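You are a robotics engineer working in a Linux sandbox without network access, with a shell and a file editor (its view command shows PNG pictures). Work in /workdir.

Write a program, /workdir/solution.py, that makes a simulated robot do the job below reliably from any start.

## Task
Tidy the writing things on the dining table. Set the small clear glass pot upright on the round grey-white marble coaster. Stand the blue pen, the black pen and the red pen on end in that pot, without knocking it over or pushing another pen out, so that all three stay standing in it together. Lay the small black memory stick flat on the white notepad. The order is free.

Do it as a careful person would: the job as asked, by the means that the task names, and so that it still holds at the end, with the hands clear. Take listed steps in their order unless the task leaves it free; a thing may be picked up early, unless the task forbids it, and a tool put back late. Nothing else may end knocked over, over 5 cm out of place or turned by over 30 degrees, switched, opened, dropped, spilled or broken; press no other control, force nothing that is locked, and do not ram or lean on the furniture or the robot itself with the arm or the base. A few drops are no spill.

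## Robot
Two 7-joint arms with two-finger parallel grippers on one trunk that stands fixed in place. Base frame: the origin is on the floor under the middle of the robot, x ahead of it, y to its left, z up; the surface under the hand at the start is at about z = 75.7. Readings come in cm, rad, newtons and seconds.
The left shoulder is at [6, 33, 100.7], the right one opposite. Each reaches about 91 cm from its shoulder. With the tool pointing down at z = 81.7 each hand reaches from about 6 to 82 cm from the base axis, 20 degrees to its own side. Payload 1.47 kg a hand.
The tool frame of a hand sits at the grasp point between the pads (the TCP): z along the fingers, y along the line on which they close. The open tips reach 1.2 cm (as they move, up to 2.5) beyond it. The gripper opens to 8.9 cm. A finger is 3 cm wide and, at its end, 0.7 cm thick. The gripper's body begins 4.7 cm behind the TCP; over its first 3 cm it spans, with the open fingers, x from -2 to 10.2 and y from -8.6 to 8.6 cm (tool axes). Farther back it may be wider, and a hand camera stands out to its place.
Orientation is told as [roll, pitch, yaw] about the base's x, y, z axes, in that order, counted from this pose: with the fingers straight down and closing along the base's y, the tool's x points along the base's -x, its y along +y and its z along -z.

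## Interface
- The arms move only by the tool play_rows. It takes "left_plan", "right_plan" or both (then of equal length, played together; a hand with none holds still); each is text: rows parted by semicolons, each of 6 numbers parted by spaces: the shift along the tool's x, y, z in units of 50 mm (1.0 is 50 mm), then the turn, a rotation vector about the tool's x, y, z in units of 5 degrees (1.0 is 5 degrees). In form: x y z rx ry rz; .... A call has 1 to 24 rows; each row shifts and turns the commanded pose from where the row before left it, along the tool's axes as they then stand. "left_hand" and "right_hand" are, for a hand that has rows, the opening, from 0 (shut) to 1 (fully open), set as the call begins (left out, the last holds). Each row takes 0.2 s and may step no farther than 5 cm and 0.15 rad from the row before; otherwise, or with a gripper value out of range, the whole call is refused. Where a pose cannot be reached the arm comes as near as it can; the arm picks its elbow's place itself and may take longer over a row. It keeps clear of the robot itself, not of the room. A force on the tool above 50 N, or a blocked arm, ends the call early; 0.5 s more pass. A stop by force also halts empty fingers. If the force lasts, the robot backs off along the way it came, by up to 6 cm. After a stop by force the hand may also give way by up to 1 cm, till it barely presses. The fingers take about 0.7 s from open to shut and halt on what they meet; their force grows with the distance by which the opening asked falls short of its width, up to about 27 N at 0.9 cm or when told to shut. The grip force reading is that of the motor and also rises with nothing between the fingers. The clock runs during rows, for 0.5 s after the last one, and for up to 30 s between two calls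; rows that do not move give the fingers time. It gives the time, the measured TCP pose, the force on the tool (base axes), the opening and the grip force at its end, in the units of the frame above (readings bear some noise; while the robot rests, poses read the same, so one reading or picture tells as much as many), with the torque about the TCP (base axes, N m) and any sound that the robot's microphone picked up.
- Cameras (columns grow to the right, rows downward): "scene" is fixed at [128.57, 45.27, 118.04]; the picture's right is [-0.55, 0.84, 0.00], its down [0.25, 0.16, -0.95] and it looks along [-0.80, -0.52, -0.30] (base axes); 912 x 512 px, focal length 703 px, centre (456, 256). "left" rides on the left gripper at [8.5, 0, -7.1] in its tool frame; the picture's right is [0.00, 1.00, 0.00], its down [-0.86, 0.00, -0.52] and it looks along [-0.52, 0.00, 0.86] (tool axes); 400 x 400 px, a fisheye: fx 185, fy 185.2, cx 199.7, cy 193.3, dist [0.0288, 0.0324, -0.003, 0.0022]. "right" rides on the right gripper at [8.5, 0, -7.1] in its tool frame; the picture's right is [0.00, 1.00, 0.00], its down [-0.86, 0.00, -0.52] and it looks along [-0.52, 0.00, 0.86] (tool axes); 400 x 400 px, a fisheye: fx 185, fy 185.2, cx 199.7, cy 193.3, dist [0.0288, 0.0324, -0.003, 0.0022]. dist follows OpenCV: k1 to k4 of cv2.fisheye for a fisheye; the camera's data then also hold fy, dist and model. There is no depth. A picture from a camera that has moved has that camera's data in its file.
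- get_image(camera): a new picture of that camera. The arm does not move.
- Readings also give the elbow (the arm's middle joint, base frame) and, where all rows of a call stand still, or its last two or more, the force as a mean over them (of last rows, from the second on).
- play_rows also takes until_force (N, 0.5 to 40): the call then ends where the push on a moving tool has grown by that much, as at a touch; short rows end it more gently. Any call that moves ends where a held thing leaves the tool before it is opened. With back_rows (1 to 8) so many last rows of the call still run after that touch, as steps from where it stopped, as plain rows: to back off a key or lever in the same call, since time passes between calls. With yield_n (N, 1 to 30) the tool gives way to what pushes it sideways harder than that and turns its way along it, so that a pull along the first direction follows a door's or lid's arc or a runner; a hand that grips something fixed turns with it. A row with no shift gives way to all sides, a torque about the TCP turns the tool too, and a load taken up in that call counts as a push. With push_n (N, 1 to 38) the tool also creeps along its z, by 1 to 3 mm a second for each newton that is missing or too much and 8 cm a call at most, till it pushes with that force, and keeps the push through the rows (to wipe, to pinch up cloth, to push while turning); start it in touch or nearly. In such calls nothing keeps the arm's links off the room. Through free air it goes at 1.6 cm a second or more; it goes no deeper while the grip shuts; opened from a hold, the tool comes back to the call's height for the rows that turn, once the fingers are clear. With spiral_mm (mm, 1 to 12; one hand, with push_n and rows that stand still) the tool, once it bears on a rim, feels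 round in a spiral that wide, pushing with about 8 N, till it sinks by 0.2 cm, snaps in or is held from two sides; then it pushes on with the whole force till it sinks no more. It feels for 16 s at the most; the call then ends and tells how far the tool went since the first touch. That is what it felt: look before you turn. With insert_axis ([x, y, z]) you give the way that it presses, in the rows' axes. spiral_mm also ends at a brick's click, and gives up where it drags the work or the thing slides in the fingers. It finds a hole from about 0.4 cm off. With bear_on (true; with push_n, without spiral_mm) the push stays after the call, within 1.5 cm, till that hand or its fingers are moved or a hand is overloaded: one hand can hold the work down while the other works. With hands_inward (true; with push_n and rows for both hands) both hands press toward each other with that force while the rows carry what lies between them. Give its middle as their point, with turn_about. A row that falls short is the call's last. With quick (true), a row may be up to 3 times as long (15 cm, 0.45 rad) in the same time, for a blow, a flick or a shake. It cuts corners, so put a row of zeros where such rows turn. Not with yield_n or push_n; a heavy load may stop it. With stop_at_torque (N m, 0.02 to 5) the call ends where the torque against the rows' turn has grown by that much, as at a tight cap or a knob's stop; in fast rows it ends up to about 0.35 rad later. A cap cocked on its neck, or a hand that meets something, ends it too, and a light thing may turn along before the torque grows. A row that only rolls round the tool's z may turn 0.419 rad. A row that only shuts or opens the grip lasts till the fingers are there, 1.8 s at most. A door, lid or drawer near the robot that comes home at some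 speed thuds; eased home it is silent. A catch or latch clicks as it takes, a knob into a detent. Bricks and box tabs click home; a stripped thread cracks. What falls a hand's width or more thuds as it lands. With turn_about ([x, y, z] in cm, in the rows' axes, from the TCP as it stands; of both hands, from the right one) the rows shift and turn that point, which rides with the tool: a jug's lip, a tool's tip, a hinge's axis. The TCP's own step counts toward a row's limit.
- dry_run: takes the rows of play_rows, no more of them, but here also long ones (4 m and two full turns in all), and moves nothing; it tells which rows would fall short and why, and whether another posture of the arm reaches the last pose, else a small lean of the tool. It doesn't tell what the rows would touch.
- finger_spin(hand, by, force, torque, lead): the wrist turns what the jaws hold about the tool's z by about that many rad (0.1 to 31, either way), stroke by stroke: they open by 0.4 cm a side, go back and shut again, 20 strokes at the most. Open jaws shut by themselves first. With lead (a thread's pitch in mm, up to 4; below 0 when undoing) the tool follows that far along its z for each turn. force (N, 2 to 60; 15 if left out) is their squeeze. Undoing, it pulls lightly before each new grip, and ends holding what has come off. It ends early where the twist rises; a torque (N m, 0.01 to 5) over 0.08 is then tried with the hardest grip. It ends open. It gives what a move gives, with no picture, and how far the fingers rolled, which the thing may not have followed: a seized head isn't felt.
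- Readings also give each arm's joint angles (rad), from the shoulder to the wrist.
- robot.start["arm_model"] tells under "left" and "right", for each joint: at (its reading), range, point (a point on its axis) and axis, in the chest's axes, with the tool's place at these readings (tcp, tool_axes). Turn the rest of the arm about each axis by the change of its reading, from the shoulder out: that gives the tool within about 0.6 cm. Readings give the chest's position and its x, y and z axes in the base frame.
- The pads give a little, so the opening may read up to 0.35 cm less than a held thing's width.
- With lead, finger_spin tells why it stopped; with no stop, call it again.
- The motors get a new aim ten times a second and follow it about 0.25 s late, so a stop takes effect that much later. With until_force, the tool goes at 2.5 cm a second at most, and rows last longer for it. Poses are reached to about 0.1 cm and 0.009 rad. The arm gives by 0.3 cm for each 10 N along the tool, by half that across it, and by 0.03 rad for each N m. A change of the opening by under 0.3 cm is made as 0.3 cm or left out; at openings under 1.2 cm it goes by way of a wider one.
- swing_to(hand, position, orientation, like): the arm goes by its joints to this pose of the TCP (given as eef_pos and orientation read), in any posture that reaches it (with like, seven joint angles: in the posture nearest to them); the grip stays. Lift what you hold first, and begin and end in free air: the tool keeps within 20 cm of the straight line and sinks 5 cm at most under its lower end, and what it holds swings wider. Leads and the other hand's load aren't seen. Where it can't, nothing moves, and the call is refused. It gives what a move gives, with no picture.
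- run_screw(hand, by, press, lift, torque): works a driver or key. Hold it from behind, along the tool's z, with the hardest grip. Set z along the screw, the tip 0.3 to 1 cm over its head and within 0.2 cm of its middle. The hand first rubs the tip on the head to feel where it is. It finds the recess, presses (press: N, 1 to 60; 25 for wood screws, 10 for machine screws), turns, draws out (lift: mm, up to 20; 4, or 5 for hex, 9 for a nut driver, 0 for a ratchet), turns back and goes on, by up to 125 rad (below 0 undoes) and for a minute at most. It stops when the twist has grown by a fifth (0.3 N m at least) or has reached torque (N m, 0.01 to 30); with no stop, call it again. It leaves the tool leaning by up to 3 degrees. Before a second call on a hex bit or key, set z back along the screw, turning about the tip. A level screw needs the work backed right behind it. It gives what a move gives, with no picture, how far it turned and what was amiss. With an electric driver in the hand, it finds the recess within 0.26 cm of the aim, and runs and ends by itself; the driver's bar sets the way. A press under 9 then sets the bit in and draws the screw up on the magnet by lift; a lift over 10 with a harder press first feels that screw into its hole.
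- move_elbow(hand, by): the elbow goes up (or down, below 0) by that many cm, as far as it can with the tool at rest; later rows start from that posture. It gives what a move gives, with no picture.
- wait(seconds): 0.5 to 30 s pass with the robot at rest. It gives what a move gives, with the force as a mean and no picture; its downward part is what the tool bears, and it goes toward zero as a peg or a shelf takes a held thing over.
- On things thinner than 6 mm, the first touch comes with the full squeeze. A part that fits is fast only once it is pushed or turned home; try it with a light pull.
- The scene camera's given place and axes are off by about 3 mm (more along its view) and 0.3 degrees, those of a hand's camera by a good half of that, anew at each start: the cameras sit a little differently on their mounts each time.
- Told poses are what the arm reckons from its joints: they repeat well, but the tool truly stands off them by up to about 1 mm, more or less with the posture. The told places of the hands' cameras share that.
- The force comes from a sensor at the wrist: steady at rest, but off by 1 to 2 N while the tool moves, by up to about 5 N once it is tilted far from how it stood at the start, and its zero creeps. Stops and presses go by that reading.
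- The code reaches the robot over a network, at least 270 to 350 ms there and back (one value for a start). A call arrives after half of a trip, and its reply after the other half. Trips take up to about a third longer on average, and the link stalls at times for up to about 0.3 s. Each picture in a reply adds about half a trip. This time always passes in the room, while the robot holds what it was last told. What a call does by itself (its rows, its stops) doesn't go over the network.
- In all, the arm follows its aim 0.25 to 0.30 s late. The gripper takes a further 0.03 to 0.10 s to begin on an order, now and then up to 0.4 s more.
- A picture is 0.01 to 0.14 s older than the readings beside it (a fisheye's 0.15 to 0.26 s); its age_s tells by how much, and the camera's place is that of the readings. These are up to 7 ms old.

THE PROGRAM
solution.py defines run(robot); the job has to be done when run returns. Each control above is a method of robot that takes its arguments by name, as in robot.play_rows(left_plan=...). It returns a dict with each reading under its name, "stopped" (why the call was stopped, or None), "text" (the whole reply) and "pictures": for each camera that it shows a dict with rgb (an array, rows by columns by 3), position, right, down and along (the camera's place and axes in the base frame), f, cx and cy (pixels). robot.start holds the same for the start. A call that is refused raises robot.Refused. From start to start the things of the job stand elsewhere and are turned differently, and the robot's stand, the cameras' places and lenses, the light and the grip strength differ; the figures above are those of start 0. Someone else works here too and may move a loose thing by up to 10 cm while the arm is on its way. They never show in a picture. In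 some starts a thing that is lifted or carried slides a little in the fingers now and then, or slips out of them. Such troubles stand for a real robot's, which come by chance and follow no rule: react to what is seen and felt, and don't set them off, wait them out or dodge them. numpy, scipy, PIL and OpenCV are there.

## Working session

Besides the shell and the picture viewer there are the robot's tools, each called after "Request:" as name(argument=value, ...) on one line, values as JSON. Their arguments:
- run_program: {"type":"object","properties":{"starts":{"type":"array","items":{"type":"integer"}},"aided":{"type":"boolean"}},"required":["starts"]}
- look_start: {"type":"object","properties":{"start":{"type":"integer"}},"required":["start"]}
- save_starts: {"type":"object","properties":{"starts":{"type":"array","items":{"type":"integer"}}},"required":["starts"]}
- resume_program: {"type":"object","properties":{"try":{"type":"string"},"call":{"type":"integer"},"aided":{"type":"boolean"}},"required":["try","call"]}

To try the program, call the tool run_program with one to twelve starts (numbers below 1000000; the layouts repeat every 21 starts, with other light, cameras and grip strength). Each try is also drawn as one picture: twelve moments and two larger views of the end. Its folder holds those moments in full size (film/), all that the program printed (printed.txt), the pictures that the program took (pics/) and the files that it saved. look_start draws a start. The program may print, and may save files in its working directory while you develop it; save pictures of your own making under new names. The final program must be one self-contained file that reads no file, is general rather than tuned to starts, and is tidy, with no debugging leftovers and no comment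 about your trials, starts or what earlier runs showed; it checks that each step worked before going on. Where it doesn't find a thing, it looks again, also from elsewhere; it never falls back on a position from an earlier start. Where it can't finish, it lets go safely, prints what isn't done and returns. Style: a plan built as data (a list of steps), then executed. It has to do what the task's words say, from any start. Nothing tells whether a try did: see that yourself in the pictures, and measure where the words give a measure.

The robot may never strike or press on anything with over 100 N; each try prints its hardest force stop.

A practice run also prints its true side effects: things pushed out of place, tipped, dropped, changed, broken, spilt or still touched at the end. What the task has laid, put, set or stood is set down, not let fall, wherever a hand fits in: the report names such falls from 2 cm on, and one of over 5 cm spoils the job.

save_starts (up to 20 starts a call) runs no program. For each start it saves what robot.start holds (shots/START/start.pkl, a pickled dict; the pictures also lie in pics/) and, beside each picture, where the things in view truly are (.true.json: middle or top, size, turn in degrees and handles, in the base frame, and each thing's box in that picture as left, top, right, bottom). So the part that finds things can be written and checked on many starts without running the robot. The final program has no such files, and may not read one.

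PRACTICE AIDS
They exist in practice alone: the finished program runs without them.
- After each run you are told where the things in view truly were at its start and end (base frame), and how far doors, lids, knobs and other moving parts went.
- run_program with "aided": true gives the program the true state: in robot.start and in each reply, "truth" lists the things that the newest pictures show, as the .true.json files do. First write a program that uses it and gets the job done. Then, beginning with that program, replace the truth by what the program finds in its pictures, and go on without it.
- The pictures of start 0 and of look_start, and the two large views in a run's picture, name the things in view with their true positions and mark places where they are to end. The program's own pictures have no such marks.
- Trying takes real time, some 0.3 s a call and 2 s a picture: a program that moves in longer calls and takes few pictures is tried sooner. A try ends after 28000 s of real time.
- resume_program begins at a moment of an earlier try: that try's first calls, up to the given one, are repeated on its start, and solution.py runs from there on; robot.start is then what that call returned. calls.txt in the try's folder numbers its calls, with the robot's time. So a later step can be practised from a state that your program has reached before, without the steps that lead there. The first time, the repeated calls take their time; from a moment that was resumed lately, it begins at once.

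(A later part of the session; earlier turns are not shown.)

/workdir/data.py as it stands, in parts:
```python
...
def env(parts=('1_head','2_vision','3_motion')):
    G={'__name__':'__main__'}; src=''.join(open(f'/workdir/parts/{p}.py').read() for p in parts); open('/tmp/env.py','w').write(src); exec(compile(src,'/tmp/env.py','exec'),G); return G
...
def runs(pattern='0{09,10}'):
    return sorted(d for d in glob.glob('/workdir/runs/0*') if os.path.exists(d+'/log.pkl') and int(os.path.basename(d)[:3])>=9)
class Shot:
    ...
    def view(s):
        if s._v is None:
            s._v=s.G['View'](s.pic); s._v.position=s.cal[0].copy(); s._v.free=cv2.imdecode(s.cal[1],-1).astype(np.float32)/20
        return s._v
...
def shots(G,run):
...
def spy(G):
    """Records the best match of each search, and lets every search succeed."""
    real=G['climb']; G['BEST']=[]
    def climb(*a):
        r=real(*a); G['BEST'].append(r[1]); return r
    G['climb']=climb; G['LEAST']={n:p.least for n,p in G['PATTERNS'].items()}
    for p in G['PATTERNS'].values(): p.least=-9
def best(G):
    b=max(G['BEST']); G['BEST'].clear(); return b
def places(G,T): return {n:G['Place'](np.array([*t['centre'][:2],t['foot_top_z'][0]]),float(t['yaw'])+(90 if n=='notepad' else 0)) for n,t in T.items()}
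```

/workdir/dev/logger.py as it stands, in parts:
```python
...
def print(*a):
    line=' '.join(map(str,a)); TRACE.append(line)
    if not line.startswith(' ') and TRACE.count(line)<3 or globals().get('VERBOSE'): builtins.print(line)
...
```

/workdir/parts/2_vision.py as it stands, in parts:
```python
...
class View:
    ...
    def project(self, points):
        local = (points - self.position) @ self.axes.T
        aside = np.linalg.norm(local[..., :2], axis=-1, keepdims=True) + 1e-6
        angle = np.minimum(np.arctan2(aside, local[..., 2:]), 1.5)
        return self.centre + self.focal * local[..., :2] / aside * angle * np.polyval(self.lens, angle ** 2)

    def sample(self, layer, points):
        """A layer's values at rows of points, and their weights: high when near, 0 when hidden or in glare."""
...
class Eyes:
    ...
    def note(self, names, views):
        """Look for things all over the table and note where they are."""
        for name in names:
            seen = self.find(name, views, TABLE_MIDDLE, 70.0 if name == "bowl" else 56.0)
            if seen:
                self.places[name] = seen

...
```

```bash
cd /workdir && cat parts/4_job.py
```

```text
# ---------------------------------------------------------------- the job

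CAMERA_IN_TOOL = np.array([8.5, 0.0, -7.1])
CAMERA_AXIS = np.array([-0.52, 0.0, 0.854])
SURVEY_SPOTS = ((40, 26), (62, 14))  # y to each arm's own side
SEARCH_SPOTS = ((42, 8), (70, 0), (48, 24), (48, -26), (70, -26), (28, -8), (66, 26), (28, 24), (30, -32))
CARRY_HEIGHT = 3.0
RELEASE_WIDTH = 2.4
BRUSH = 0.2  # a pen on its way into the pot may brush the glass or another pen by this much
TRIES = 5


@dataclass
class Grasp:
    """A grip, relative to the thing: the tool's point `hold` comes to the thing's point `anchor`."""
    turn: float
    tilt: float
    width: float
    anchor: tuple
    hold: tuple
    grip_width: float
    cost: float = 0.0

    def pose(self, place):
        frame = tool_frame(place.heading + self.turn, self.tilt)
        return place.point(*self.anchor) - frame @ self.hold, frame


@dataclass
class Hold:
    """What an arm has in its fingers, and the pose of the tool in which it took it."""
    name: str
    arm: Arm
    grasp: Grasp
    origin: Place
    position: np.ndarray
    frame: np.ndarray


def pinch(turn, tilt, width, behind, aside, grip_width, cost):
    """A grip on a flat thing, with the fingertips' lowest edge on the table, `behind` the thing's middle."""
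    anchor = -behind * bearing(turn) + aside * bearing(turn + 90.0)
    return Grasp(turn, tilt, width, tuple(anchor), (-FINGER_HALF_WIDTH, 0, finger_reach(width)), grip_width, cost)


def grasps_for(name):
    """All the grips that are worth trying on a thing; the cheaper the better."""
    if name == "pot":
        return [Grasp(turn, tilt, FULL_OPENING, (0, 0, POT_HEIGHT - 2.1), (0, 0, 0), 2 * POT_RADIUS, tilt / 25)
                for turn in range(0, 360, 20) for tilt in (0, 15, 30, 50)]
    if name == "stick":
        across = [(turn, 4.2, STICK_WIDTH, 0.0) for turn in (0, 180)]
        lengthwise = [(turn, 7.3, STICK_LENGTH, 0.3) for turn in (90, 270)]
        return [pinch(turn, tilt, width, behind, 0, grip_width, cost + tilt / 60)
                for turn, width, grip_width, cost in across + lengthwise
                for tilt, behind in ((0, 1.5), (15, 0.85), (25, 0.45), (35, 0.2), (45, 0.0), (55, -0.2))]
    ends = ((0, PEN_LENGTH / 2 - 0.5, 0.0), (0, PEN_LENGTH / 2 - 1.5, 0.6), (180, PEN_LENGTH / 2 - PEN_CONE, 1.2))
    jaws = ((3.0, 0.0, 0.0), (2.1, 0.0, 0.4), (2.4, 0.35, 0.5), (2.4, -0.35, 0.5))
    return [pinch(turn, tilt, width, behind, aside, 2 * PEN_RADIUS, end_cost + jaw_cost + tilt_cost)
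            for turn, behind, end_cost in ends for width, aside, jaw_cost in jaws
            for tilt, tilt_cost in ((10, 0.0), (20, 0.4), (0, 0.5), (30, 1.5))]


def viewpoints(eye, target, cost=0.0):
    """Ways to hold a hand's camera at a point so that it has the target well in view."""
    sight, ways = (target - eye) / np.linalg.norm(target - eye), []
    for heading in range(0, 360, 30):
        for tilt in (-45, -30, 0, 12, 28, 55, 75):
            frame = tool_frame(heading, tilt)
            off_axis = math.degrees(math.acos(min(sight @ frame @ CAMERA_AXIS, 1)))
            if off_axis < 36 and sight @ frame[:, 0] > -0.62:
                ways.append(Way(frame, [eye - frame @ CAMERA_IN_TOOL], cost + max(off_axis - 20, 0) / 30))
    return ways


def has_moved(name, before, after, distance):
    turned = abs(wrapped(after.heading - before.heading)) if name in PENS + ("stick",) else 0.0
    return level_distance(before.foot, after.foot) > distance or turned > 10 * distance


def at_height(point, height):
    return np.array([point[0], point[1], height])


class Job:
    """What is known of the table, and the things that the robot can do there."""

    def __init__(self, robot):
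        self.rig = Rig(robot)
        self.places = {}  # things that rest on the table, the coaster or the notepad
        self.potted = {}  # pens that stand in the pot, measured from its foot
        self.lost = {}  # where things were last known to be
        self.parked = {}  # the posture in which each arm waits
        self.hold = None
        self.eyes = Eyes(self.places)

    # ---- choosing and making moves

    def potted_spheres(self):
        pot = self.places.get("pot")
        return np.vstack([NO_SPHERES] + [rod.moved(pot.foot).spheres() for rod in self.potted.values() if pot])

    def obstacles(self, arm, without=(), other_parked=False):
        other = self.rig.other(arm)
        spheres = self.rig.spheres_to_avoid(other, self.parked.get(other) if other_parked else None)
        places = {name: place for name, place in self.places.items() if name not in without}
        return Obstacles(places, spheres if "pot" in without else np.vstack([spheres, self.potted_spheres()]))

    def rank(self, ways, arms, without=(), from_here=False):
        """The ways that one of the arms can follow without touching anything, the best first."""
        ranked = []
        for arm in arms:
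            obstacles, free = self.obstacles(arm, without, other_parked=not from_here), []
            for way in ways:
                legs = [np.linspace(a, b, 2 + int(np.linalg.norm(b - a) / 1.5))
                        for a, b in zip(way.points, way.points[1:] or way.points)]
                spheres = placed(hand_spheres(way.width), np.vstack(legs) + 0.3 * UP, way.frame)
                gap = obstacles.gaps(spheres).min()
                if gap > 0.05 and (spheres[..., 2] - spheres[..., 3])[:, PLATE_SPHERES:].min() > TABLE:
                    free.append(replace(way, cost=way.cost + 2 * max(0.8 - gap, 0)))
            ranked += arm.rate(free, obstacles, from_here)
        return sorted(ranked, key=lambda way: way.cost)

    def travel(self, arm, joints):
        route = arm.route(joints, self.obstacles(arm))
        for posture in route or ():
            arm.swing(posture)
        return route is not None

    def begin(self, ways, purpose, make_room=True):
        """Bring an arm to the beginning of the best way that it can get to, the other arm being parked."""
        for way in ways[:10]:
            if make_room:
                self.park(self.rig.other(way.arm))
            if self.travel(way.arm, way.joints):
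                return way
        raise Trouble(f"no clear way to {purpose}")

    def park(self, arm):
        """Bring an arm to its own side of the table, from where its camera watches the other hand."""
        if arm in self.parked and np.linalg.norm(arm.chain.forward(self.parked[arm])[0][0] - arm.position) < 2:
            return
        middle = self.places["coaster"].foot if "coaster" in self.places else np.array([55.0, 0.0, TABLE])
        ways = [way for x in (52, 44, 36) for y in (44, 36)
                for way in viewpoints(np.array([x, y * arm.outward, TABLE + 27]), middle + 15 * UP, (52 - x) / 16)]
        ways = [way for way in ways if way.points[0][1] * arm.outward > 31 and way.points[0][2] > TABLE + 22]
        self.parked[arm] = self.begin(self.rank(ways, [arm]), f"park the {arm.side} arm", make_room=False).joints
        if arm.width < FULL_OPENING - 1 and not (self.hold and self.hold.arm is arm):
            arm.grip(FULL_OPENING)

    # ---- looking

    def look_down_on(self, spot, height=23.0):
        """A picture from above a spot, or from as near to that as an arm can come."""
        spot = at_height(spot, TABLE)
        ways = [way for back, up in ((0, 0), (5, 0), (10, 4), (18, 8))
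                for way in viewpoints(spot + (-back, 0, height + up), spot, back / 4)]
        ways = self.rank(ways, self.rig.arms)
        ways.sort(key=lambda way: way.cost + 0.01 * np.linalg.norm(way.arm.position - spot))
        return self.begin(ways, "look at the table").arm.look()

    def both_views(self, arm):
        return [arm.look(), self.rig.other(arm).look()]

    def survey(self):
        """Look over the whole table with both hand cameras, and note where everything is."""
        views = [arm.view(self.rig.reading["pictures"][arm.side]) for arm in self.rig.arms]
        self.eyes.note_bowl(views)
        for arm in self.rig.arms:
            for x, y in SURVEY_SPOTS:
                spot = np.array([x, y * arm.outward, TABLE])
                ways = self.rank(viewpoints(spot + 32 * UP, spot), [arm])
                if any(self.travel(arm, way.joints) for way in ways):
                    views.append(arm.look())
            self.park(arm)
        self.eyes.note_all(views)

    def observe(self, name, views, reach=14.0):
        """Look for a thing round its last place; note and return where it is, or None."""
        seen = self.eyes.find(name, views, self.places[name].foot, reach)
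        if seen:
            self.places[name] = seen
        return seen

    def forget(self, name):
        self.lost[name] = self.places.pop(name).foot

    def known(self, name):
        """Where a thing is. If that isn't known, it is looked for: first where it was, then all over the table."""
        if name not in self.places:
            for spot in ([self.lost[name]] if name in self.lost else []) + list(SEARCH_SPOTS):
                seen = self.eyes.find(name, [self.look_down_on(spot, 26.0)], spot, 28.0)
                if seen:
                    self.places[name] = seen
                    break
            else:
                raise Trouble(f"the {name} is nowhere to be seen")
        return self.places[name]

    def inspect(self, name, target):
        """Look at a target and at what should be on it or in it."""
        if target == "pot":
            name, target = "pot", "coaster"
        view = self.look_down_on(self.known(target).foot)
        for each in (target, name):
            seen = self.eyes.find(each, [view], self.places[target].foot, 16.0)
            if seen:
                self.places[each] = seen
            elif each in self.places and level_distance(self.places[each].foot, view.position) < 16:
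                self.forget(each)
                self.known(each)
                view = self.look_down_on(self.places[each].foot)
        if name == "pot" and "pot" in self.places:
            self.count_pens([view])

    def count_pens(self, views):
        """Note how the pens stand in the pot."""
        pot = self.places["pot"]
        for name in PENS:
            rod = None if name in self.places else self.eyes.find_potted(name, views)
            if rod:
                self.potted[name] = rod.moved(-pot.foot)
            elif self.potted.pop(name, None):
                self.lost[name] = pot.foot

    def is_at(self, name, target):
        if target == "pot":
            return name in self.potted
        if name not in self.places or target not in self.places:
            return False
        return outside(target, self.places[target], self.places[name].foot) < -3.3

    # ---- taking and letting go

    def take(self, name, ways_for):
        """Come down on a thing in stages, looking each time, and grip it."""
        stages = (11.0, 7.0, 4.5) if name == "pot" else (9.0, 5.0, 2.3)
        for _ in range(TRIES):
            aim = self.known(name)
            way = self.begin(ways_for(aim, stages[0]), f"take the {name}")
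            arm, grasp = way.arm, way.detail
            for next_height in stages[1:] + (None,):
                seen = self.observe(name, [arm.look()])
                if not seen or has_moved(name, aim, seen, 1.5 if next_height == stages[1] else 0.7):
                    break
                aim = seen
                point, frame = grasp.pose(aim)
                if next_height is None:
                    if self.close_on(arm, name, grasp):
                        self.hold = Hold(name, arm, grasp, aim, arm.position, arm.frame)
                        self.forget(name)
                        return self.hold
                elif not arm.feel(point + next_height * UP, frame, force=6.0, opening=grasp.width):
                    break
            arm.rise(grasp.pose(aim)[0][2] + stages[0] - arm.position[2])
            if not seen:
                self.forget(name)
        raise Trouble(f"could not get hold of the {name}")

    def close_on(self, arm, name, grasp):
        """Go down the last bit by touch and shut the fingers; tell whether they hold the thing."""
        point, frame = grasp.pose(self.places[name])
        if level_distance(point, arm.position) > 0.25:
            arm.slide(at_height(point, arm.position[2]), frame=frame)
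        arm.feel(point if name == "pot" else point - 0.6 * UP, frame)
        if arm.position[2] - point[2] > 0.45:
            return False
        growth = (finger_reach(grasp.grip_width) - finger_reach(grasp.width)) * -frame[2, 2]
        if name != "pot" and growth > 0.15:
            arm.slide(arm.position + (growth + 0.05) * UP)
        arm.grip(0.0)
        if abs(arm.width - grasp.grip_width) < 0.45:
            return True
        arm.grip(grasp.width)
        return False

    def check_hold(self):
        """Raise trouble if the thing has left the fingers; it is then to be looked for under the hand."""
        hold = self.hold
        if hold.arm.width < min(hold.grasp.grip_width - 0.5, 4.0):
            self.lost[hold.name] = hold.arm.position
            hold.arm.load, self.hold = NO_SPHERES, None
            raise Trouble(f"the {hold.name} slipped out of the fingers")

    def let_go(self, opening):
        arm = self.hold.arm
        arm.grip(opening)
        self.lost[self.hold.name] = arm.position
        arm.load, self.hold = NO_SPHERES, None

    def put_back(self):
        """Set what is held down where it was taken."""
        hold, arm = self.hold, self.hold.arm
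        if hold.name in PENS:
            arm.rise(TABLE + 26 - arm.position[2])
            for way in arm.rate([Way(hold.frame, [hold.position + 15 * UP, hold.position])], self.obstacles(arm)):
                self.travel(arm, way.joints)
        high = max(arm.position[2], hold.position[2] + CARRY_HEIGHT)
        arm.slide(at_height(arm.position, high))
        arm.slide(at_height(hold.position, high), frame=hold.frame)
        arm.feel(hold.position - 0.6 * UP)
        self.let_go(hold.grasp.width)

    def recover(self):
        """After trouble: free the fingers and lift both hands off the table."""
        if self.hold:
            try:
                self.check_hold()
                self.put_back()
            except Trouble as trouble:
                print(trouble)
        if self.hold:
            self.hold.arm.feel(at_height(self.hold.arm.position, TABLE))
            self.let_go(self.hold.grasp.width)
        for arm in self.rig.arms:
            arm.rise(TABLE + 14 - arm.position[2])

    # ---- the stick and the pot

    def spots_for(self, name, target):
        """Points where a thing may be put, each with its cost: on the target, or else on the table nearer to it."""
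        place, height = self.places[target], SHAPES[target][0][3]
        steps = [(0, 0)] + ([(a, b) for a in (-5, 5) for b in (-2.5, 2.5)] if target == "notepad" else [])
        spots = [(place.point(a, b, height), math.hypot(a, b) / 5) for a, b in steps]
        if name in self.places:
            grid = np.array([(x, y, TABLE) for x in range(40, 65, 4) for y in range(-12, 13, 4)])
            room = np.min([outside(each, self.places[each], grid) for each in self.places], 0)
            spots.append((grid[room.argmax()], 20.0))
        return spots

    def put(self, name, target):
        """Take a thing and set it down on a flat target, carrying it low and level."""
        def ways_for(place, hover):
            ways, pens = [], self.potted_spheres()
            for grasp in grasps_for(name):
                point, frame = grasp.pose(place)
                hand = placed(hand_spheres(grasp.width), point + np.arange(0, hover, 1.5)[:, None] * UP, frame)
                if len(pens) and sphere_gaps(hand, pens).min() < 0.2:
                    continue
                for spot, cost in self.spots_for(name, target):
                    end, high = point + spot - place.foot, TABLE + CARRY_HEIGHT + point[2] - place.foot[2]
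                    points = [point + hover * UP, point, at_height(point, high), at_height(end, high), end,
                              end + hover * UP]
                    ways.append(Way(frame, points, grasp.cost + cost, grasp.width, grasp))
            ways = self.rank(ways, self.rig.arms, without=(name,))
            goals[:] = ways
            return ways

        goals = []
        self.known(target)
        hold = self.take(name, ways_for)
        arm, offset = hold.arm, hold.position - hold.origin.foot
        way = next(way for way in goals if way.arm is arm and way.detail is hold.grasp)
        spot = way.points[4] - way.points[1] + hold.origin.foot
        self.carry(spot, target if spot[2] > TABLE + 0.4 else None, offset)
        self.let_go(hold.grasp.width)
        self.places[name] = Place(at_height(arm.position - offset, spot[2]), hold.origin.heading)
        arm.rise(9.0)

    def carry(self, spot, target, offset):
        """Carry what is held to a spot in short legs, watching it and the target, and lower it until it rests.

        The offset leads from the thing's foot to the TCP. A pot that slides down in the fingers could
        shove the coaster, so one leg ends where the pot has only just come over the coaster's edge.
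        """
        arm, name = self.hold.arm, self.hold.name
        arm.slide(at_height(arm.position, TABLE + CARRY_HEIGHT + offset[2]), step=1.0)
        for _ in range(4 * TRIES):
            self.check_hold()
            distance = level_distance(arm.position - offset, spot)
            view = arm.look()
            sag = self.eyes.find_sag(view, arm.position - offset) if name == "pot" else 0.0
            if sag > 0.4:
                offset = offset + sag * UP
                arm.rise(sag)
            if target and distance < 8:
                before = self.places[target].foot
                if not self.observe(target, [view, self.rig.other(arm).look()], 12.0):
                    self.forget(target)
                    raise Trouble(f"the {target} is no longer where it was")
                spot = spot + self.places[target].foot - before
                distance = level_distance(arm.position - offset, spot)
            if distance < 1.0:
                touched = not arm.feel(spot + offset - 0.7 * UP)
                self.check_hold()
                if not touched:
                    raise Trouble(f"the {name} did not come to rest")
                return
            leg = distance if name != "pot" or distance < 7.5 else min(distance - 6.7, 14.0)
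            over = at_height(spot + offset, arm.position[2])
            if not self.rank([Way(arm.frame, [arm.position, over, spot + offset], width=arm.width)], [arm],
                             from_here=True):
                raise Trouble(f"no clear way to set the {name} down")
            arm.slide(arm.position + (over - arm.position) * leg / distance, step=2.0)
        raise Trouble(f"the {name} did not get there")

    # ---- the pens

    def ways_into_pot(self, held, headings):
        """Ways to lower a held pen (a Rod in tool axes) into the pot, leaning away from the hand.

        Let go there, it tips against the far side of the rim. For each heading of that lean, its lower
        end goes where pen and fingers keep farthest from the glass and the other pens: down to the
        floor if there is room, or else to a little above it.
        """
        floor, depth = self.places["pot"].point(up=POT_FLOOR), POT_HEIGHT - POT_FLOOR
        rim = np.column_stack([floor + depth * UP + 2.65 * bearing(np.arange(0, 360, 6.0)), np.full(60, 0.25)])
        others = np.vstack([rim, self.potted_spheres()])
        tilt_in_hand = math.degrees(math.atan2(-held.axis[2], -held.axis[0]))
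        grid = np.arange(-2.0, 2.1, 0.2)
        steps = np.array([(a, b) for a in grid for b in grid if math.hypot(a, b) < 2.1 and a < 0.6])
        shortfalls = np.arange(5) * 0.5
        ways = []
        for heading in headings:
            for lean in (10.0, 18.0):
                frame = tool_frame(heading + 180, lean + tilt_in_hand - 90)
                axis = frame @ held.axis
                tcps = floor + steps @ [bearing(heading), bearing(heading + 90.0)] - frame @ held.end
                pen = placed(held.spheres(), tcps, frame)
                wall = np.where(pen[..., 2] < floor[2] + depth, POT_INSIDE - level_distance(pen, floor) - PEN_RADIUS, 9)
                gaps = np.minimum(wall, sphere_gaps(pen, others))
                fingers = placed(hand_spheres(RELEASE_WIDTH)[:FINGER_SPHERES], tcps[:, None] + np.outer((0, 2, 4), axis), frame)
                gaps = np.minimum(gaps, sphere_gaps(fingers, others).min((1, 2))[:, None])
                room = np.minimum.accumulate(gaps[:, ::-1], axis=1)[:, :-6:-1]
                worth = np.minimum(room, 0.8) - 0.12 * shortfalls - 0.05 * steps[:, :1] - 0.03 * np.abs(steps[:, 1:])
                best, short = np.unravel_index(worth.argmax(), worth.shape)
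                if room[best, short] > -BRUSH:
                    spread = sum(abs(wrapped(heading - heading_of(rod.axis))) for rod in self.potted.values())
                    cost = -6 * worth[best, short] + (spread / 200 if self.potted else abs(wrapped(heading)) / 60)
                    points = [tcps[best] + along * axis for along in (13.0, depth + 1.5, shortfalls[short])]
                    ways.append(Way(frame, points, cost, RELEASE_WIDTH, (heading, lean, room[best, short], shortfalls[short])))
        return ways

    def stand(self, name, target):
        """Pinch a pen near one end, turn it upright, lower it into the pot and let it lean there."""
        def ways_for(place, hover):
            poses = [(grasp, *grasp.pose(place)) for grasp in grasps_for(name)]
            ways = [Way(frame, [point + hover * UP, point], grasp.cost, grasp.width, grasp)
                    for grasp, point, frame in poses]
            return self.rank(ways, self.rig.arms, without=(name,)) or self.rank(ways, self.rig.arms, without=PENS)

        self.known(target)
        hold = self.take(name, ways_for)
        arm, sense = hold.arm, 1 if hold.grasp.turn == 0 else -1
        near, far = ((hold.origin.point(sense * half, up=PEN_RADIUS) - arm.position) @ arm.frame * [1, 0, 1]
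                     for half in (-PEN_LENGTH / 2, PEN_LENGTH / 2))
        held = Rod(far, (near - far) / np.linalg.norm(near - far), sense > 0)
        arm.rise(9.0)
        for _ in range(3):
            self.check_hold()
            held = self.eyes.find_held(name, self.both_views(arm), held, arm.position, arm.frame)
            arm.load = held.spheres(9)
            ways = self.rank(self.ways_into_pot(held, range(-180, 180, 15)), [arm], without=(target,))
            inserted, held = self.insert(self.begin(ways, f"bring the {name} to the pot"), held)
            if inserted:
                self.let_go(RELEASE_WIDTH)
                back = arm.position - 3 * arm.frame[:, 2] + 1.5 * UP
                arm.slide(back, back + 8 * UP, step=1.5)
                return
        raise Trouble(f"the {name} would not go into the pot")

    def insert(self, way, held):
        """Lower the held pen in two stages, aiming anew before each. Tells whether it is in, and how it is held."""
        arm, name, start = way.arm, self.hold.name, self.places["pot"]
        for stage in (1, 2):
            self.check_hold()
            views = self.both_views(arm)
            held = self.eyes.find_held(name, views, held, arm.position, arm.frame)
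            pot = self.observe("pot", views, 12.0)
            if has_moved("pot", start, pot, 1.5) if pot else stage == 2:
                self.forget("pot")
                raise Trouble("the pot is no longer where it was")
            ways = [each for each in self.ways_into_pot(held, [way.detail[0]]) if each.detail[1] == way.detail[1]]
            if not ways or np.linalg.norm(ways[0].frame - arm.frame) > 0.35 or not self.rank(ways, [arm], ("pot",), True):
                break
            aim = ways[0]
            print('  ', name, arm.side, np.round(aim.detail, 2))
            axis = aim.frame @ held.axis
            in_line = aim.points[2] + axis * max((arm.position - aim.points[2]) @ axis, (aim.points[1] - aim.points[2]) @ axis)
            if np.linalg.norm(in_line - arm.position) > 0.3:
                arm.slide(in_line, frame=aim.frame, step=1.0)
            if stage == 1:
                if not arm.feel(aim.points[1], aim.frame, force=2.0):
                    break
                continue
            if arm.feel(aim.points[2] + 1.5 * axis, aim.frame, force=1.5, step=0.4):
                arm.feel(aim.points[2] - 0.5 * axis, force=1.5, step=0.2)
            self.check_hold()
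            if (arm.position + arm.frame @ held.end)[2] < self.places["pot"].foot[2] + POT_FLOOR + 2.8:
                return True, held
        self.check_hold()
        axis = arm.frame @ held.axis
        arm.slide(arm.position + axis * max((way.points[0] - arm.position) @ axis, 0.0), step=1.0)
        return False, held


@dataclass
class Step:
    """One line of the plan: an action that brings a thing onto or into a target, once another step is done."""
    action: object
    thing: str
    target: str
    after: "Step" = None


def make_plan(job):
    """The stick and the pot go first; then the pens, those nearest to the pot while it is still empty."""
    def distance_to_coaster(pen):
        if pen not in job.places or "coaster" not in job.places:
            return math.inf
        return level_distance(job.places[pen].foot, job.places["coaster"].foot)

    pot = Step(job.put, "pot", "coaster")
    pens = [Step(job.stand, pen, "pot", after=pot) for pen in sorted(PENS, key=distance_to_coaster)]
    return [Step(job.put, "stick", "notepad"), pot, *pens]


def attempt(job, action, *arguments):
    """Do something; after trouble, say so and get the hands free. Tells whether it went without trouble."""
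    try:
        action(*arguments)
        return True
    except Trouble as trouble:
        print(trouble)
    try:
        job.recover()
    except Trouble as trouble:
        print(trouble)
    return False


def carry_out(job, plan):
    """Work through the plan, looking at each result, until a last look shows all of it done."""
    def is_done(step):
        return job.is_at(step.thing, step.target)

    for _ in range(3):
        for step in plan:
            for _ in range(3):
                if is_done(step) or step.after and not is_done(step.after):
                    break
                attempt(job, step.action, step.thing, step.target)
                attempt(job, job.inspect, step.thing, step.target)
        attempt(job, job.inspect, plan[0].thing, plan[0].target)
        if all(map(is_done, plan)):
            break
    return [step for step in plan if not is_done(step)]


def run(robot):
    job = Job(robot)
    attempt(job, job.survey)
    undone = carry_out(job, make_plan(job))
    for arm in job.rig.arms:
        attempt(job, job.park, arm)
    for step in undone:
        print(f"Not done: the {step.thing} is not {'in' if step.target == 'pot' else 'on'} the {step.target}.")
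    if not undone:
        print("All done.")
```

```bash
cd /workdir && cat data.py ev1.py ev2.py lay.py dev/logger.py dev/aided_eyes.py showlog.py; ls; ls runs 2>/dev/null | tail -30
```

```text
"""Logged pictures with their truth, for offline vision work."""
import pickle, glob, os, numpy as np, cv2
def env(parts=('1_head','2_vision','3_motion')):
    G={'__name__':'__main__'}; src=''.join(open(f'/workdir/parts/{p}.py').read() for p in parts); open('/tmp/env.py','w').write(src); exec(compile(src,'/tmp/env.py','exec'),G); return G
NAMES={'yoghurt pot':'pot','marble coaster':'coaster','memory stick':'stick','notepad':'notepad','fruit bowl':'bowl','comb':'comb','lip balm':'balm'}
PENS=("blue pen","black pen","red pen")
def named(truth):
    d={NAMES[t['name']]:t for t in truth if t['name'] in NAMES}; pens=[t for t in truth if t['name']=='pen']
    if len(pens)==3: d.update(zip(PENS,pens))
    return d
def runs(pattern='0{09,10}'):
    return sorted(d for d in glob.glob('/workdir/runs/0*') if os.path.exists(d+'/log.pkl') and int(os.path.basename(d)[:3])>=9)
class Shot:
    def __init__(s,G,run,i,tag,cam,reply,last,start):
        s.G,s.run,s.i,s.tag,s.cam,s.pic,s.last,s.start=G,os.path.basename(run),i,tag.replace('look<',''),cam,reply['pictures'][cam],last,start
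        s.T=named(reply.get('truth',[])); s._v=None
    def rig(s):
        class R: start=s.start
        rig=s.G['Rig'](R); rig.reading=s.last; return rig
    def arm(s): return s.rig().arms[s.cam=='right']
    def view(s):
        if s._v is None:
            s._v=s.G['View'](s.pic); s._v.position=s.cal[0].copy(); s._v.free=cv2.imdecode(s.cal[1],-1).astype(np.float32)/20
        return s._v
    def __repr__(s): return f'{s.run}:{s.i}'
def shots(G,run):
    log=pickle.load(open(run+'/log.pkl','rb'))
    for e in log:
        for p in e[2]['pictures'].values():
            if p['rgb'].ndim<3: p['rgb']=cv2.imdecode(p['rgb'],-1)
    S=[Shot(G,run,i,*e,log[0][2]) for i,e in enumerate(log)]
    if not os.path.exists(run+'/cal.pkl'):
        rig=S[0].rig(); cal=[]
        for s in S:
            rig.reading=s.last; v=rig.arms[s.cam=='right'].view(s.pic); cal.append((v.position,cv2.imencode('.png',(v.free*20).astype(np.uint16))[1]))
        pickle.dump(cal,open(run+'/cal.pkl','wb'))
    for s,c in zip(S,pickle.load(open(run+'/cal.pkl','rb'))): s.cal=c
    return S
def spy(G):
    """Records the best match of each search, and lets every search succeed."""
    real=G['climb']; G['BEST']=[]
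    def climb(*a):
        r=real(*a); G['BEST'].append(r[1]); return r
    G['climb']=climb; G['LEAST']={n:p.least for n,p in G['PATTERNS'].items()}
    for p in G['PATTERNS'].values(): p.least=-9
def best(G):
    b=max(G['BEST']); G['BEST'].clear(); return b
def places(G,T): return {n:G['Place'](np.array([*t['centre'][:2],t['foot_top_z'][0]]),float(t['yaw'])+(90 if n=='notepad' else 0)) for n,t in T.items()}
"""find() on single close views: errors and scores, and the best false score."""
import data, numpy as np, sys, time, pickle
from multiprocessing import Pool
import cv2; cv2.setNumThreads(1)
G=data.env(); data.spy(G); Place=G['Place']; only=sys.argv[1].split(',') if len(sys.argv)>1 else None
def places(T): return {n:Place(np.array([*t['centre'][:2],t['foot_top_z'][0]]),float(t['yaw'])+(90 if n=='notepad' else 0)) for n,t in T.items()}
def job(run):
    out=[]
    for s in data.shots(G,run):
        if not s.T: continue
        P=places(s.T); names=[]
        if s.tag.startswith('take:'): n=s.tag[5:].split('<')[0]; names=[n if n in P else n+' pen']
        elif 'inspect:stick' in s.tag: names=['notepad','stick']
        elif 'inspect:pot' in s.tag: names=['coaster','pot']
        elif s.tag.startswith('carry') and s.last[s.cam+'_eef_pos'][2]<92:
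            n='coaster' if 'pot' in s.tag else 'notepad'
            if n in P and G['level_distance'](P[n].foot,s.last[s.cam+'_eef_pos'])<9: names=[n]
        elif 'insert' in s.tag and s.last[s.cam+'_gripper_width']<1.5 and s.last[s.cam+'_gripper_width']>0.5: names=['pot']
        for n in names:
            if n not in P or only and n.split()[0] not in only: continue
            E=G['Eyes']({k:P[k] for k in('coaster','notepad') if k in P}); t=time.time()
            p=E.find(n,[s.view()],P[n].foot,14.); t=time.time()-t; sc=data.best(G)
            a,b=P[n].local(p.foot); dh=G['wrapped'](p.heading-P[n].heading,180 if n=='notepad' else 360) if n not in('pot','coaster') else 0
            # best false: hide the thing
            v=s.view(); keep=v.free.copy(); h={'pot':(3.4,3.4,6.8),'coaster':(6.3,6.3,.6),'notepad':(11.3,8.3,.5),'stick':(3.6,2.2,.5)}.get(n,(6.6,1.6,.55))
            pts=np.array([P[n].point(x*h[0],y*h[1],h[2]) for x in np.linspace(-1,1,7) for y in np.linspace(-1,1,7)])
            cv2.fillConvexPoly(v.free,cv2.convexHull(np.clip(v.project(pts),-50,450).astype(np.int32)),0); q=E.find(n,[v],P[n].foot,20.); v.free=keep
            out.append((n,s.tag.split('<')[1 if s.tag.startswith(('look_down','both')) else 0].split(':')[0],repr(s),sc,a,b,dh,data.best(G),t,q.foot[:2].round()))
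        s._v=None
    return out
if __name__=='__main__':
    R=sum(Pool(2).map(job,data.runs()),[]); pickle.dump(R,open('/tmp/ev1.pkl','wb'))
    for k in sorted({r[:2] for r in R}):
        X=[r for r in R if r[:2]==k]; A=np.array([r[3:9] for r in X],float); flip=np.abs(A[:,3])>90
        print(k,len(X),'score',np.percentile(A[:,0],[0,10,50]).round(2),'false',np.percentile(A[:,4],[50,90,100]).round(2),'|a|',np.percentile(abs(A[~flip,1]),[50,90,100]).round(2),'mean a',A[~flip,1].mean().round(2),'|b|',np.percentile(abs(A[:,2]),[50,90,100]).round(2),'dh',np.percentile(abs(A[~flip,3]),[50,100]).round(1),'flips',flip.sum(),'t',A[:,5].mean().round(2))
        print('     low',[(r[2],round(r[3],2)) for r in sorted(X,key=lambda r:r[3])[:3]],'false',[(r[2],round(r[7],2)) for r in sorted(X,key=lambda r:-r[7])[:2]],'off',[r[2] for r in sorted(X,key=lambda r:-np.hypot(r[4],r[5]))[:3]])
"""Survey."""
import data, numpy as np, sys, time, cv2
from multiprocessing import Pool
cv2.setNumThreads(1); G=data.env(); data.spy(G)
NAMES=sys.argv[1].split(',') if len(sys.argv)>1 else ['bowl0','bowl','notepad','coaster','pot','stick','blue','black','red']
def job(run):
    S=data.shots(G,run); S=[s for s in S if s.tag in('start','survey')]; T={}
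    for s in S[::-1]: T.update(s.T)
    P=data.places(G,T); out=[]
    for k in NAMES:
        n=k+' pen' if k in('red','blue','black') else k.strip('0'); V=[s.view() for s in (S[:2] if k=='bowl0' else S)]
        E=G['Eyes']({m:P[m] for m in('coaster','notepad') if m!=n}); t=time.time(); E.note([n],V); p=E.places[n]; sc=sorted(G['BEST'])[::-1]; G['BEST'].clear()
        a,b=P[n].local(p.foot) if n in P else (np.nan,np.nan); dh=G['wrapped'](p.heading-P[n].heading,180 if n=='notepad' else 360) if n not in('pot','coaster','bowl') else 0
        out.append((k,S[0].run,sc[0],a,b,dh,time.time()-t))
    return out
R=sum(Pool(2).map(job,data.runs()),[])
for k in NAMES:
    X=[r for r in R if r[0]==k]; A=np.array([r[2:] for r in X]); e=np.hypot(A[:,1],A[:,2])
    print(k,'score',np.percentile(A[:,0],[0,10,50]).round(2),'err',np.nanpercentile(e,[50,90,100]).round(2),'dh',np.percentile(abs(A[:,3]),[50,100]).round(1),'t',A[:,4].mean().round(1),'low',[(r[1],round(r[2],2)) for r in sorted(X,key=lambda r:r[2])[:2]],'bad',[(r[1],round(r[2],2),round(x,1)) for r,x in zip(X,e) if x>(3 if 'bowl' in k else 0.7) or abs(r[5])>10])
"""lay.py name@run:idx ... : plan view round the true place, with the layer."""
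import data, numpy as np, sys, cv2
G=data.env(); Place=G['Place']; cache={}; ims=[]
for a in sys.argv[1:]:
    n,ri=a.split('@'); r,i=ri.split(':'); r='/workdir/runs/'+r.replace('s','_start'); n=n+' pen' if n in('red','blue','black') else n
    if r not in cache: cache={r:data.shots(G,r)}
    s=cache[r][int(i)]; v=s.view(); t=s.T[n]; P=Place(np.array([*t['centre'][:2],t['foot_top_z'][0]]),float(t['yaw'])+(90 if n=='notepad' else 0)); pat=G['PATTERNS'][n]
    R={'notepad':16,'coaster':14,'stick':4.5,'pot':5}.get(n,8); g=np.linspace(-R,R,300); A,B=np.meshgrid(g,-g)
    pts=P.foot+A[...,None]*G['bearing'](P.heading)+B[...,None]*G['bearing'](P.heading+90)+[0,0,pat.height]
    rgb=cv2.remap(s.pic['rgb'],v.project(pts).astype(np.float32),None,cv2.INTER_CUBIC); val,w=v.sample(pat.parts[0][0],pts); L=np.dstack([val*255,val*255,v.sample('edge',pts)[0]*255]).astype(np.uint8); L[w==0]=(0,90,0)
    cv2.putText(rgb,a,(3,14),0,0.5,(0,255,0),1); ims.append(np.vstack([rgb,L]))
while len(ims)>6 and len(ims)%6: ims.append(ims[0]*0)
cv2.imwrite('v/l.jpg',np.vstack([np.hstack(ims[i:i+6]) for i in range(0,len(ims),6)])[:,:,::-1],[1,93])

# ---- development logger
import pickle, time, traceback, sys
import builtins
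TRACE=[]
def print(*a):
    line=' '.join(map(str,a)); TRACE.append(line)
    if not line.startswith(' ') and TRACE.count(line)<3 or globals().get('VERBOSE'): builtins.print(line)
class Logged:
    def __init__(self, robot):
        self.r=robot; self.start=robot.start; self.Refused=robot.Refused; self.log=[]; self.last=robot.start; self.n=0; self.seen={}
        self.note(robot.start)
    def note(self, r):
        if 'note_truth' in globals(): note_truth(r)
    def __getattr__(self, name):
        def call(**k):
            f=sys._getframe(1); names=[]
            while f and len(names)<7:
                if f.f_code.co_name not in ('call','follow','attempt','carry_out','<genexpr>','run','real_run','<module>'): names.append(f.f_code.co_name)
                if 'name' in f.f_locals and isinstance(f.f_locals['name'],str) and f.f_code.co_name in('take','put','stand','known','inspect'): names[-1]+=':'+f.f_locals['name'].replace(' pen','')
                if f.f_code.co_name=='run': break
                f=f.f_back
            tag='<'.join(names[:5]); self.n+=1
            try: r=getattr(self.r,name)(**k)
            except self.Refused as e:
                print('  REFUSED',name,tag,e,{a:np.round(b,2).tolist() if isinstance(b,list) else b for a,b in k.items()},'from',self.last[k.get('hand','left')+'_joint angles']); raise
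            self.note(r)
            if name=='get_image':
                self.log.append((tag,k['camera'],r,self.last)); print(f'  #{self.n} pic{len(self.log)-1} {k["camera"]} {tag}')
            elif name!='dry_run':
                self.last=r; h=k.get('hand') or ('left' if 'left_plan' in k else 'right')
                like=f" dq {np.abs(np.array(k['like'])-r[h+'_joint angles']).max():.2f} q {np.round(k['like'],2).tolist()}" if 'like' in k else f" q {np.round(r[h+'_joint angles'],2).tolist()}"+(f" dq {np.abs(sys._getframe(3).f_locals['joints']-r[h+'_joint angles']).max():.2f}" if sys._getframe(3).f_code.co_name=='swing' else '') if tag.startswith('swing') else ''
                print(f'  #{self.n} t{r["time"]} {h[0]} {tag} {r[h+"_eef_pos"]} w{r[h+"_gripper_width"]} F{r[h+"_contact_force"]}{like}'+(' STOP '+r['stopped'][:110] if r['stopped'] else '')+(' SOUND '+str([l for l in r['text'].split('\n') if 'sound' in l.lower() or 'heard' in l.lower()]) if 'sound' in r['text'].lower() or 'heard' in r['text'].lower() else ''))
            if 'truth' in r:
                for i,t in enumerate(r['truth']):
                    key=(t['name'],[u['name'] for u in r['truth'][:i]].count(t['name'])); old=self.seen.get(key)
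                    if old and (np.abs(np.array(old['centre'])-t['centre']).max()>0.25 or abs(old['tilt']-t['tilt'])>2):
                        extra=''
                        if name!='get_image' and name!='dry_run':
                            R=Rotation.from_euler('xyz',r[h+'_orientation']).as_matrix()@TOOL_DOWN; d=R.T@(np.array(t['centre'])-r[h+'_eef_pos'])
                            if np.linalg.norm(d)<9: extra=f' in tool {d.round(2)}'
                        print('        *',key,t['centre'],t['yaw'],t['tilt'],t['foot_top_z'],extra); self.seen[key]=t
                    if not old: self.seen[key]=t
            return r
        return call
real_run=run
def run(robot):
    L=Logged(robot)
    try: real_run(L)
    finally:
        print('cpu',time.process_time())
        if getattr(robot,'mock',False) is not True: open('trace.txt','w').write('\n'.join(TRACE)+'\n'); pickle.dump([('start',c,robot.start,robot.start) for c in ('left','right') if c in robot.start.get('pictures',{})]+L.log,open('log.pkl','wb'))

# ---- development stand-in for the vision: reads the truth
class View:
    def __init__(self, picture): self.position=np.array(picture['position'])
    def hide(self, s): pass
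class Mount:
    def correct(self,*a): pass
NAMES={'yoghurt pot':'pot','marble coaster':'coaster','memory stick':'stick','notepad':'notepad','fruit bowl':'bowl'}
TRUTH={}
def note_truth(reply):
    if 'truth' not in reply: return
    pens=[t for t in reply['truth'] if t['name']=='pen']
    for t in reply['truth']:
        if t['name'] in NAMES: TRUTH[NAMES[t['name']]]=t
    if len(pens)==3:
        for n,t in zip(PENS,pens): TRUTH[n]=t
def true_rod(t):
    h=t['foot_top_z'][1]-t['foot_top_z'][0]
    e=np.radians(np.arange(0,85,0.25)); e=e[np.argmin(np.abs(12*np.sin(e)+1.3*np.cos(e)-h))]
    if abs(np.degrees(e)-t['tilt'])<3 or h>11.85 and t['tilt']>70: e=np.radians(t['tilt'])
    d=bearing(float(t['yaw']))*np.cos(e)-UP*np.sin(e)
    return Rod(np.array(t['centre'])+6*d,-d)
class Eyes:
    def __init__(self, places): self.places=places
    def note_bowl(self, views):
        t=TRUTH['stick']; p=Place(np.array([*t['centre'][:2],TABLE]),t['yaw']+90.)
        self.places['bowl']=Place(p.point(-9.3,54.7))
    def note_all(self, views):
        for n in ('stick','notepad','coaster','pot')+PENS: self.places[n]=self.find(n,views,None,None)
    def find(self, name, views, near, reach):
        t=TRUTH[name]
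        if name in PENS and t['foot_top_z'][1]>80: return None
        return Place(np.array([*t['centre'][:2],t['foot_top_z'][0]]),float(t['yaw'])+(90 if name=='notepad' else 0) if name not in('pot','coaster') else 0.)
    def find_sag(self, view, foot):
        sag=foot[2]-TRUTH['pot']['foot_top_z'][0]
        if sag>0.2: print('   sag',round(sag,2))
        return sag
    def find_held(self, name, views, held, position, frame):
        t=TRUTH[name]; r=true_rod(t)
        if not held.tip_down: c=r.end+6*r.axis; a=r.axis*[-1,-1,1]; r=Rod(c-6*a,a)
        e=frame.T@(r.end-position); a=frame.T@r.axis
        if a@held.axis<-0.3: e,a=e+12*a,-a
        if np.linalg.norm(e-held.end)>0.4: print('   held',name,'expected',held.end.round(2),held.axis.round(2),'true',e.round(2),a.round(2))
        return Rod(e*[1,0,1],a*[1,0,1]/np.linalg.norm(a*[1,0,1]),held.tip_down)
    def find_potted(self, name, views):
        r=true_rod(TRUTH[name]); f=self.places['pot'].point(up=POT_FLOOR)
        c=r.end+6*r.axis; a=r.axis*[-1,-1,1]; m=Rod(c-6*a,a)
        if level_distance(m.end+7*m.axis,f)>2.3 or level_distance(m.end,f)>2.6: pass
        elif level_distance(r.end,f)>2.6 or r.axis[0]<0<m.axis[0]: r=m
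        print('   potted',name,'end',(r.end-f).round(2),'lean',round(math.degrees(math.acos(r.axis[2]))),'heading',round(heading_of(r.axis)),TRUTH[name]['tilt'],TRUTH[name]['foot_top_z'])
        return r if level_distance(r.end,f)<3.5 and r.axis[2]>0.5 else None
import pickle, sys, numpy as np, cv2
log=pickle.load(open(sys.argv[1]+'/log.pkl','rb'))
sel=sys.argv[2].split(',') if len(sys.argv)>2 and sys.argv[2]!='all' else None
sc=float(sys.argv[3]) if len(sys.argv)>3 else 1.5
nc=int(sys.argv[4]) if len(sys.argv)>4 else 3
ims=[]
for i,(tag,c,r,last) in enumerate(log):
    if c=='scene': continue
    if sel and tag not in sel and str(i) not in sel: continue
    im=cv2.resize(r['pictures'][c]['rgb'],None,fx=sc,fy=sc,interpolation=cv2.INTER_CUBIC); cv2.putText(im,f'{i} {tag}',(5,20),0,0.7,(0,255,0),2); ims.append(im)
while len(ims)%nc: ims.append(ims[0]*0)
cv2.imwrite('v/l.jpg',np.vstack([np.hstack(ims[i:i+nc]) for i in range(0,len(ims),nc)])[:,:,::-1],[1,92])
col.py
cv.py
data.py
dev
ev1.py
ev2.py
lay.py
mock.py
mockall.sh
mont.py
mont2.py
parts
pics
por.py
runs
shots
showlog.py
solution.py
start0
t1.py
t2.py
t3.py
t4.py
v
006_start0
007_start0
007_start1
007_start2
007_start3
008_start0
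009_start10
009_start11
009_start12
009_start13
009_start14
009_start18
009_start4
009_start5
009_start6
009_start7
009_start8
009_start9
010_start15
010_start16
010_start17
010_start19
010_start20
010_start21
010_start22
010_start23
010_start25
010_start29
010_start30
010_start32
```

```bash
cd /workdir && cat > ev3.py <<'EOF'
import data, numpy as np, sys, time, cv2
from multiprocessing import Pool
cv2.setNumThreads(1); G=data.env(); data.spy(G)
def job(run):
    S=data.shots(G,run); S=[s for s in S if s.tag in('start','survey')]; T={}
    for s in S[::-1]: T.update(s.T)
    P=data.places(G,T); o=[S[0].run]
    for k,V in (('bowl',S[:2]),('bowl',S),('coaster',S)):
        E=G['Eyes']({}); E.note([k],[s.view() for s in V]); o+=[k,E.places[k].foot[:2].round(1),round(data.best(G),2)]
    return o+['true',T['bowl']['centre'] if 'bowl' in T else None,T['bowl']['size'] if 'bowl' in T else None,T['bowl']['yaw'] if 'bowl' in T else None,T['coaster']['centre'][:2]]
for r in Pool(2).map(job,data.runs()): print(*r)
EOF
OMP_NUM_THREADS=1 python ev3.py
```

```text
009_start10 bowl [58.3 70.7] 0.86 bowl [58.2 70.7] 0.87 coaster [59.2 13.7] 0.58 true [56.9, 68.4, 94.0] [27.4, 26.7, 36.7] -49.0 [59.2, 13.6]
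009_start11 bowl [66.4 61.3] 0.82 bowl [67.5 59.2] 0.82 coaster [60.6  6.7] 0.52 true [67.3, 60.2, 94.0] [27.4, 26.7, 36.7] -59.0 [60.7, 6.6]
009_start12 bowl [65.4 59.4] 0.78 bowl [68.  63.8] 0.82 coaster [45.9 12. ] 0.79 true [69.6, 65.5, 94.0] [27.4, 26.7, 36.7] -60.0 [45.9, 11.9]
009_start13 bowl [64.7 51. ] 0.81 bowl [68.9 54.9] 0.86 coaster [59.5 -0.9] 0.62 true [68.5, 55.4, 94.0] [27.4, 26.7, 36.7] -60.0 [59.6, -0.9]
009_start14 bowl [71.9 69.9] 0.75 bowl [71.6 70. ] 0.81 coaster [46.3 15.9] 0.67 true [66.5, 62.3, 94.0] [27.4, 26.7, 36.7] -57.0 [46.3, 15.8]
009_start18 bowl [71.  49.9] 0.8 bowl [69.  48.8] 0.85 coaster [ 8.5 32.4] 0.73 true [68.1, 50.0, 94.0] [27.4, 26.7, 36.7] -58.0 [42.5, -15.9]
009_start5 bowl [70.2 59.7] 0.86 bowl [69.3 58.5] 0.85 coaster [63.  17.5] 0.45 true [70.3, 58.9, 94.0] [27.4, 26.7, 36.7] -60.0 [63.0, 17.3]
009_start6 bowl [61.9 68.1] 0.79 bowl [61.8 68. ] 0.82 coaster [54.8  6.1] 0.67 true [57.6, 63.8, 94.0] [27.4, 26.7, 36.7] -48.0 [55.0, 6.2]
009_start7 bowl [59.6 68.7] 0.84 bowl [58.3 70.3] 0.86 coaster [56.9  9.6] 0.63 true [56.0, 64.9, 94.0] [27.4, 26.7, 36.7] -48.0 [56.9, 9.6]
010_start15 bowl [68.5 67.5] 0.81 bowl [68.5 67.5] 0.81 coaster [61.1  5. ] 0.63 true [65.6, 62.2, 94.0] [27.4, 26.7, 36.7] -57.0 [61.2, 5.0]
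010_start16 bowl [66.  52.6] 0.86 bowl [66.6 52. ] 0.81 coaster [60.7 -5.7] 0.59 true [66.7, 51.5, 94.0] [27.4, 26.7, 36.7] -57.0 [60.7, -5.6]
010_start17 bowl [67.9 55.5] 0.84 bowl [68.  55.5] 0.85 coaster [61.8  3.1] 0.63 true [68.1, 55.6, 94.0] [27.4, 26.7, 36.7] -55.0 [62.0, 3.0]
010_start20 bowl [62.1 60.4] 0.82 bowl [62.2 60.5] 0.83 coaster [50.   3.1] 0.65 true [59.5, 57.5, 94.0] [27.4, 26.7, 36.7] -55.0 [50.1, 2.9]
010_start21 bowl [71.3 49.7] 0.78 bowl [74.4 54.3] 0.79 coaster [67.9  2.7] 0.53 true [74.7, 55.6, 94.0] [27.4, 26.7, 36.7] -58.0 [67.8, 2.5]
010_start22 bowl [59.7 64.1] 0.84 bowl [61.  63.6] 0.84 coaster [46.3 15.6] 0.71 true [58.0, 60.7, 94.0] [27.4, 26.7, 36.7] -53.0 [46.4, 15.5]
010_start23 bowl [60.2 65.8] 0.88 bowl [60.  65.5] 0.86 coaster [56.6  8.2] 0.58 true [58.7, 63.5, 94.0] [27.4, 26.7, 36.7] -53.0 [56.7, 8.2]
010_start25 bowl [80.6 58.2] 0.8 bowl [81.1 57.8] 0.79 coaster [64.1  0.7] 0.55 true [75.1, 56.9, 94.0] [27.4, 26.7, 36.7] -61.0 [64.1, 0.6]
010_start29 bowl [68.4 48.9] 0.8 bowl [71.3 52.7] 0.78 coaster [ 8.3 32.7] 0.63 true [72.4, 54.6, 94.0] [27.4, 26.7, 36.7] -61.0 [60.9, -2.4]
010_start30 bowl [64.4 51.9] 0.81 bowl [66.  51.5] 0.81 coaster [51.5  6.4] 0.7 true [65.0, 50.9, 94.0] [27.4, 26.7, 36.7] -56.0 [51.6, 6.1]
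010_start32 bowl [65.5 57.2] 0.8 bowl [65.1 58.9] 0.81 coaster [60.6  6.7] 0.53 true [67.3, 60.2, 94.0] [27.4, 26.7, 36.7] -59.0 [60.7, 6.6]
```

```bash
cd /workdir && cat > pl.py <<'EOF'
import data, numpy as np, sys, cv2
G=data.env(); ims=[]
for r in sys.argv[2:]:
    S=data.shots(G,'/workdir/runs/'+r.replace('s','_start')); S=[s for s in S if s.tag in('start','survey')]; T={}
    for s in S[::-1]: T.update(s.T)
    X,Y=np.meshgrid(np.arange(125,-5,-0.33),np.arange(105,-85,-0.33),indexing='ij'); pts=np.dstack([X,Y,X*0+75.7+float(sys.argv[1])])
    num=0;den=1e-15
    for s in S:
        v=s.view(); w=v.sample('light',pts)[1][...,None]; num=num+w*cv2.remap(s.pic['rgb'],v.project(pts).astype(np.float32),None,cv2.INTER_CUBIC); den=den+w
    im=(num/den).astype(np.uint8); c=T['bowl']['centre']; cv2.circle(im,(int((105-c[1])/.33),int((125-c[0])/.33)),int(13.4/.33),(0,255,0),1)
    for x in range(0,121,20): cv2.putText(im,str(x),(0,int((125-x)/.33)),0,0.4,(0,255,0))
    for y in range(-80,101,20): cv2.putText(im,str(y),(int((105-y)/.33),12),0,0.4,(0,255,0))
    ims.append(im)
cv2.imwrite('v/l.jpg',np.vstack([np.hstack(ims[i:i+2]) for i in range(0,len(ims),2)])[:,:,::-1],[1,90])
EOF
OMP_NUM_THREADS=1 python pl.py 6 009s14 010s25 009s6 009s18
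```

```text
(no output)
```

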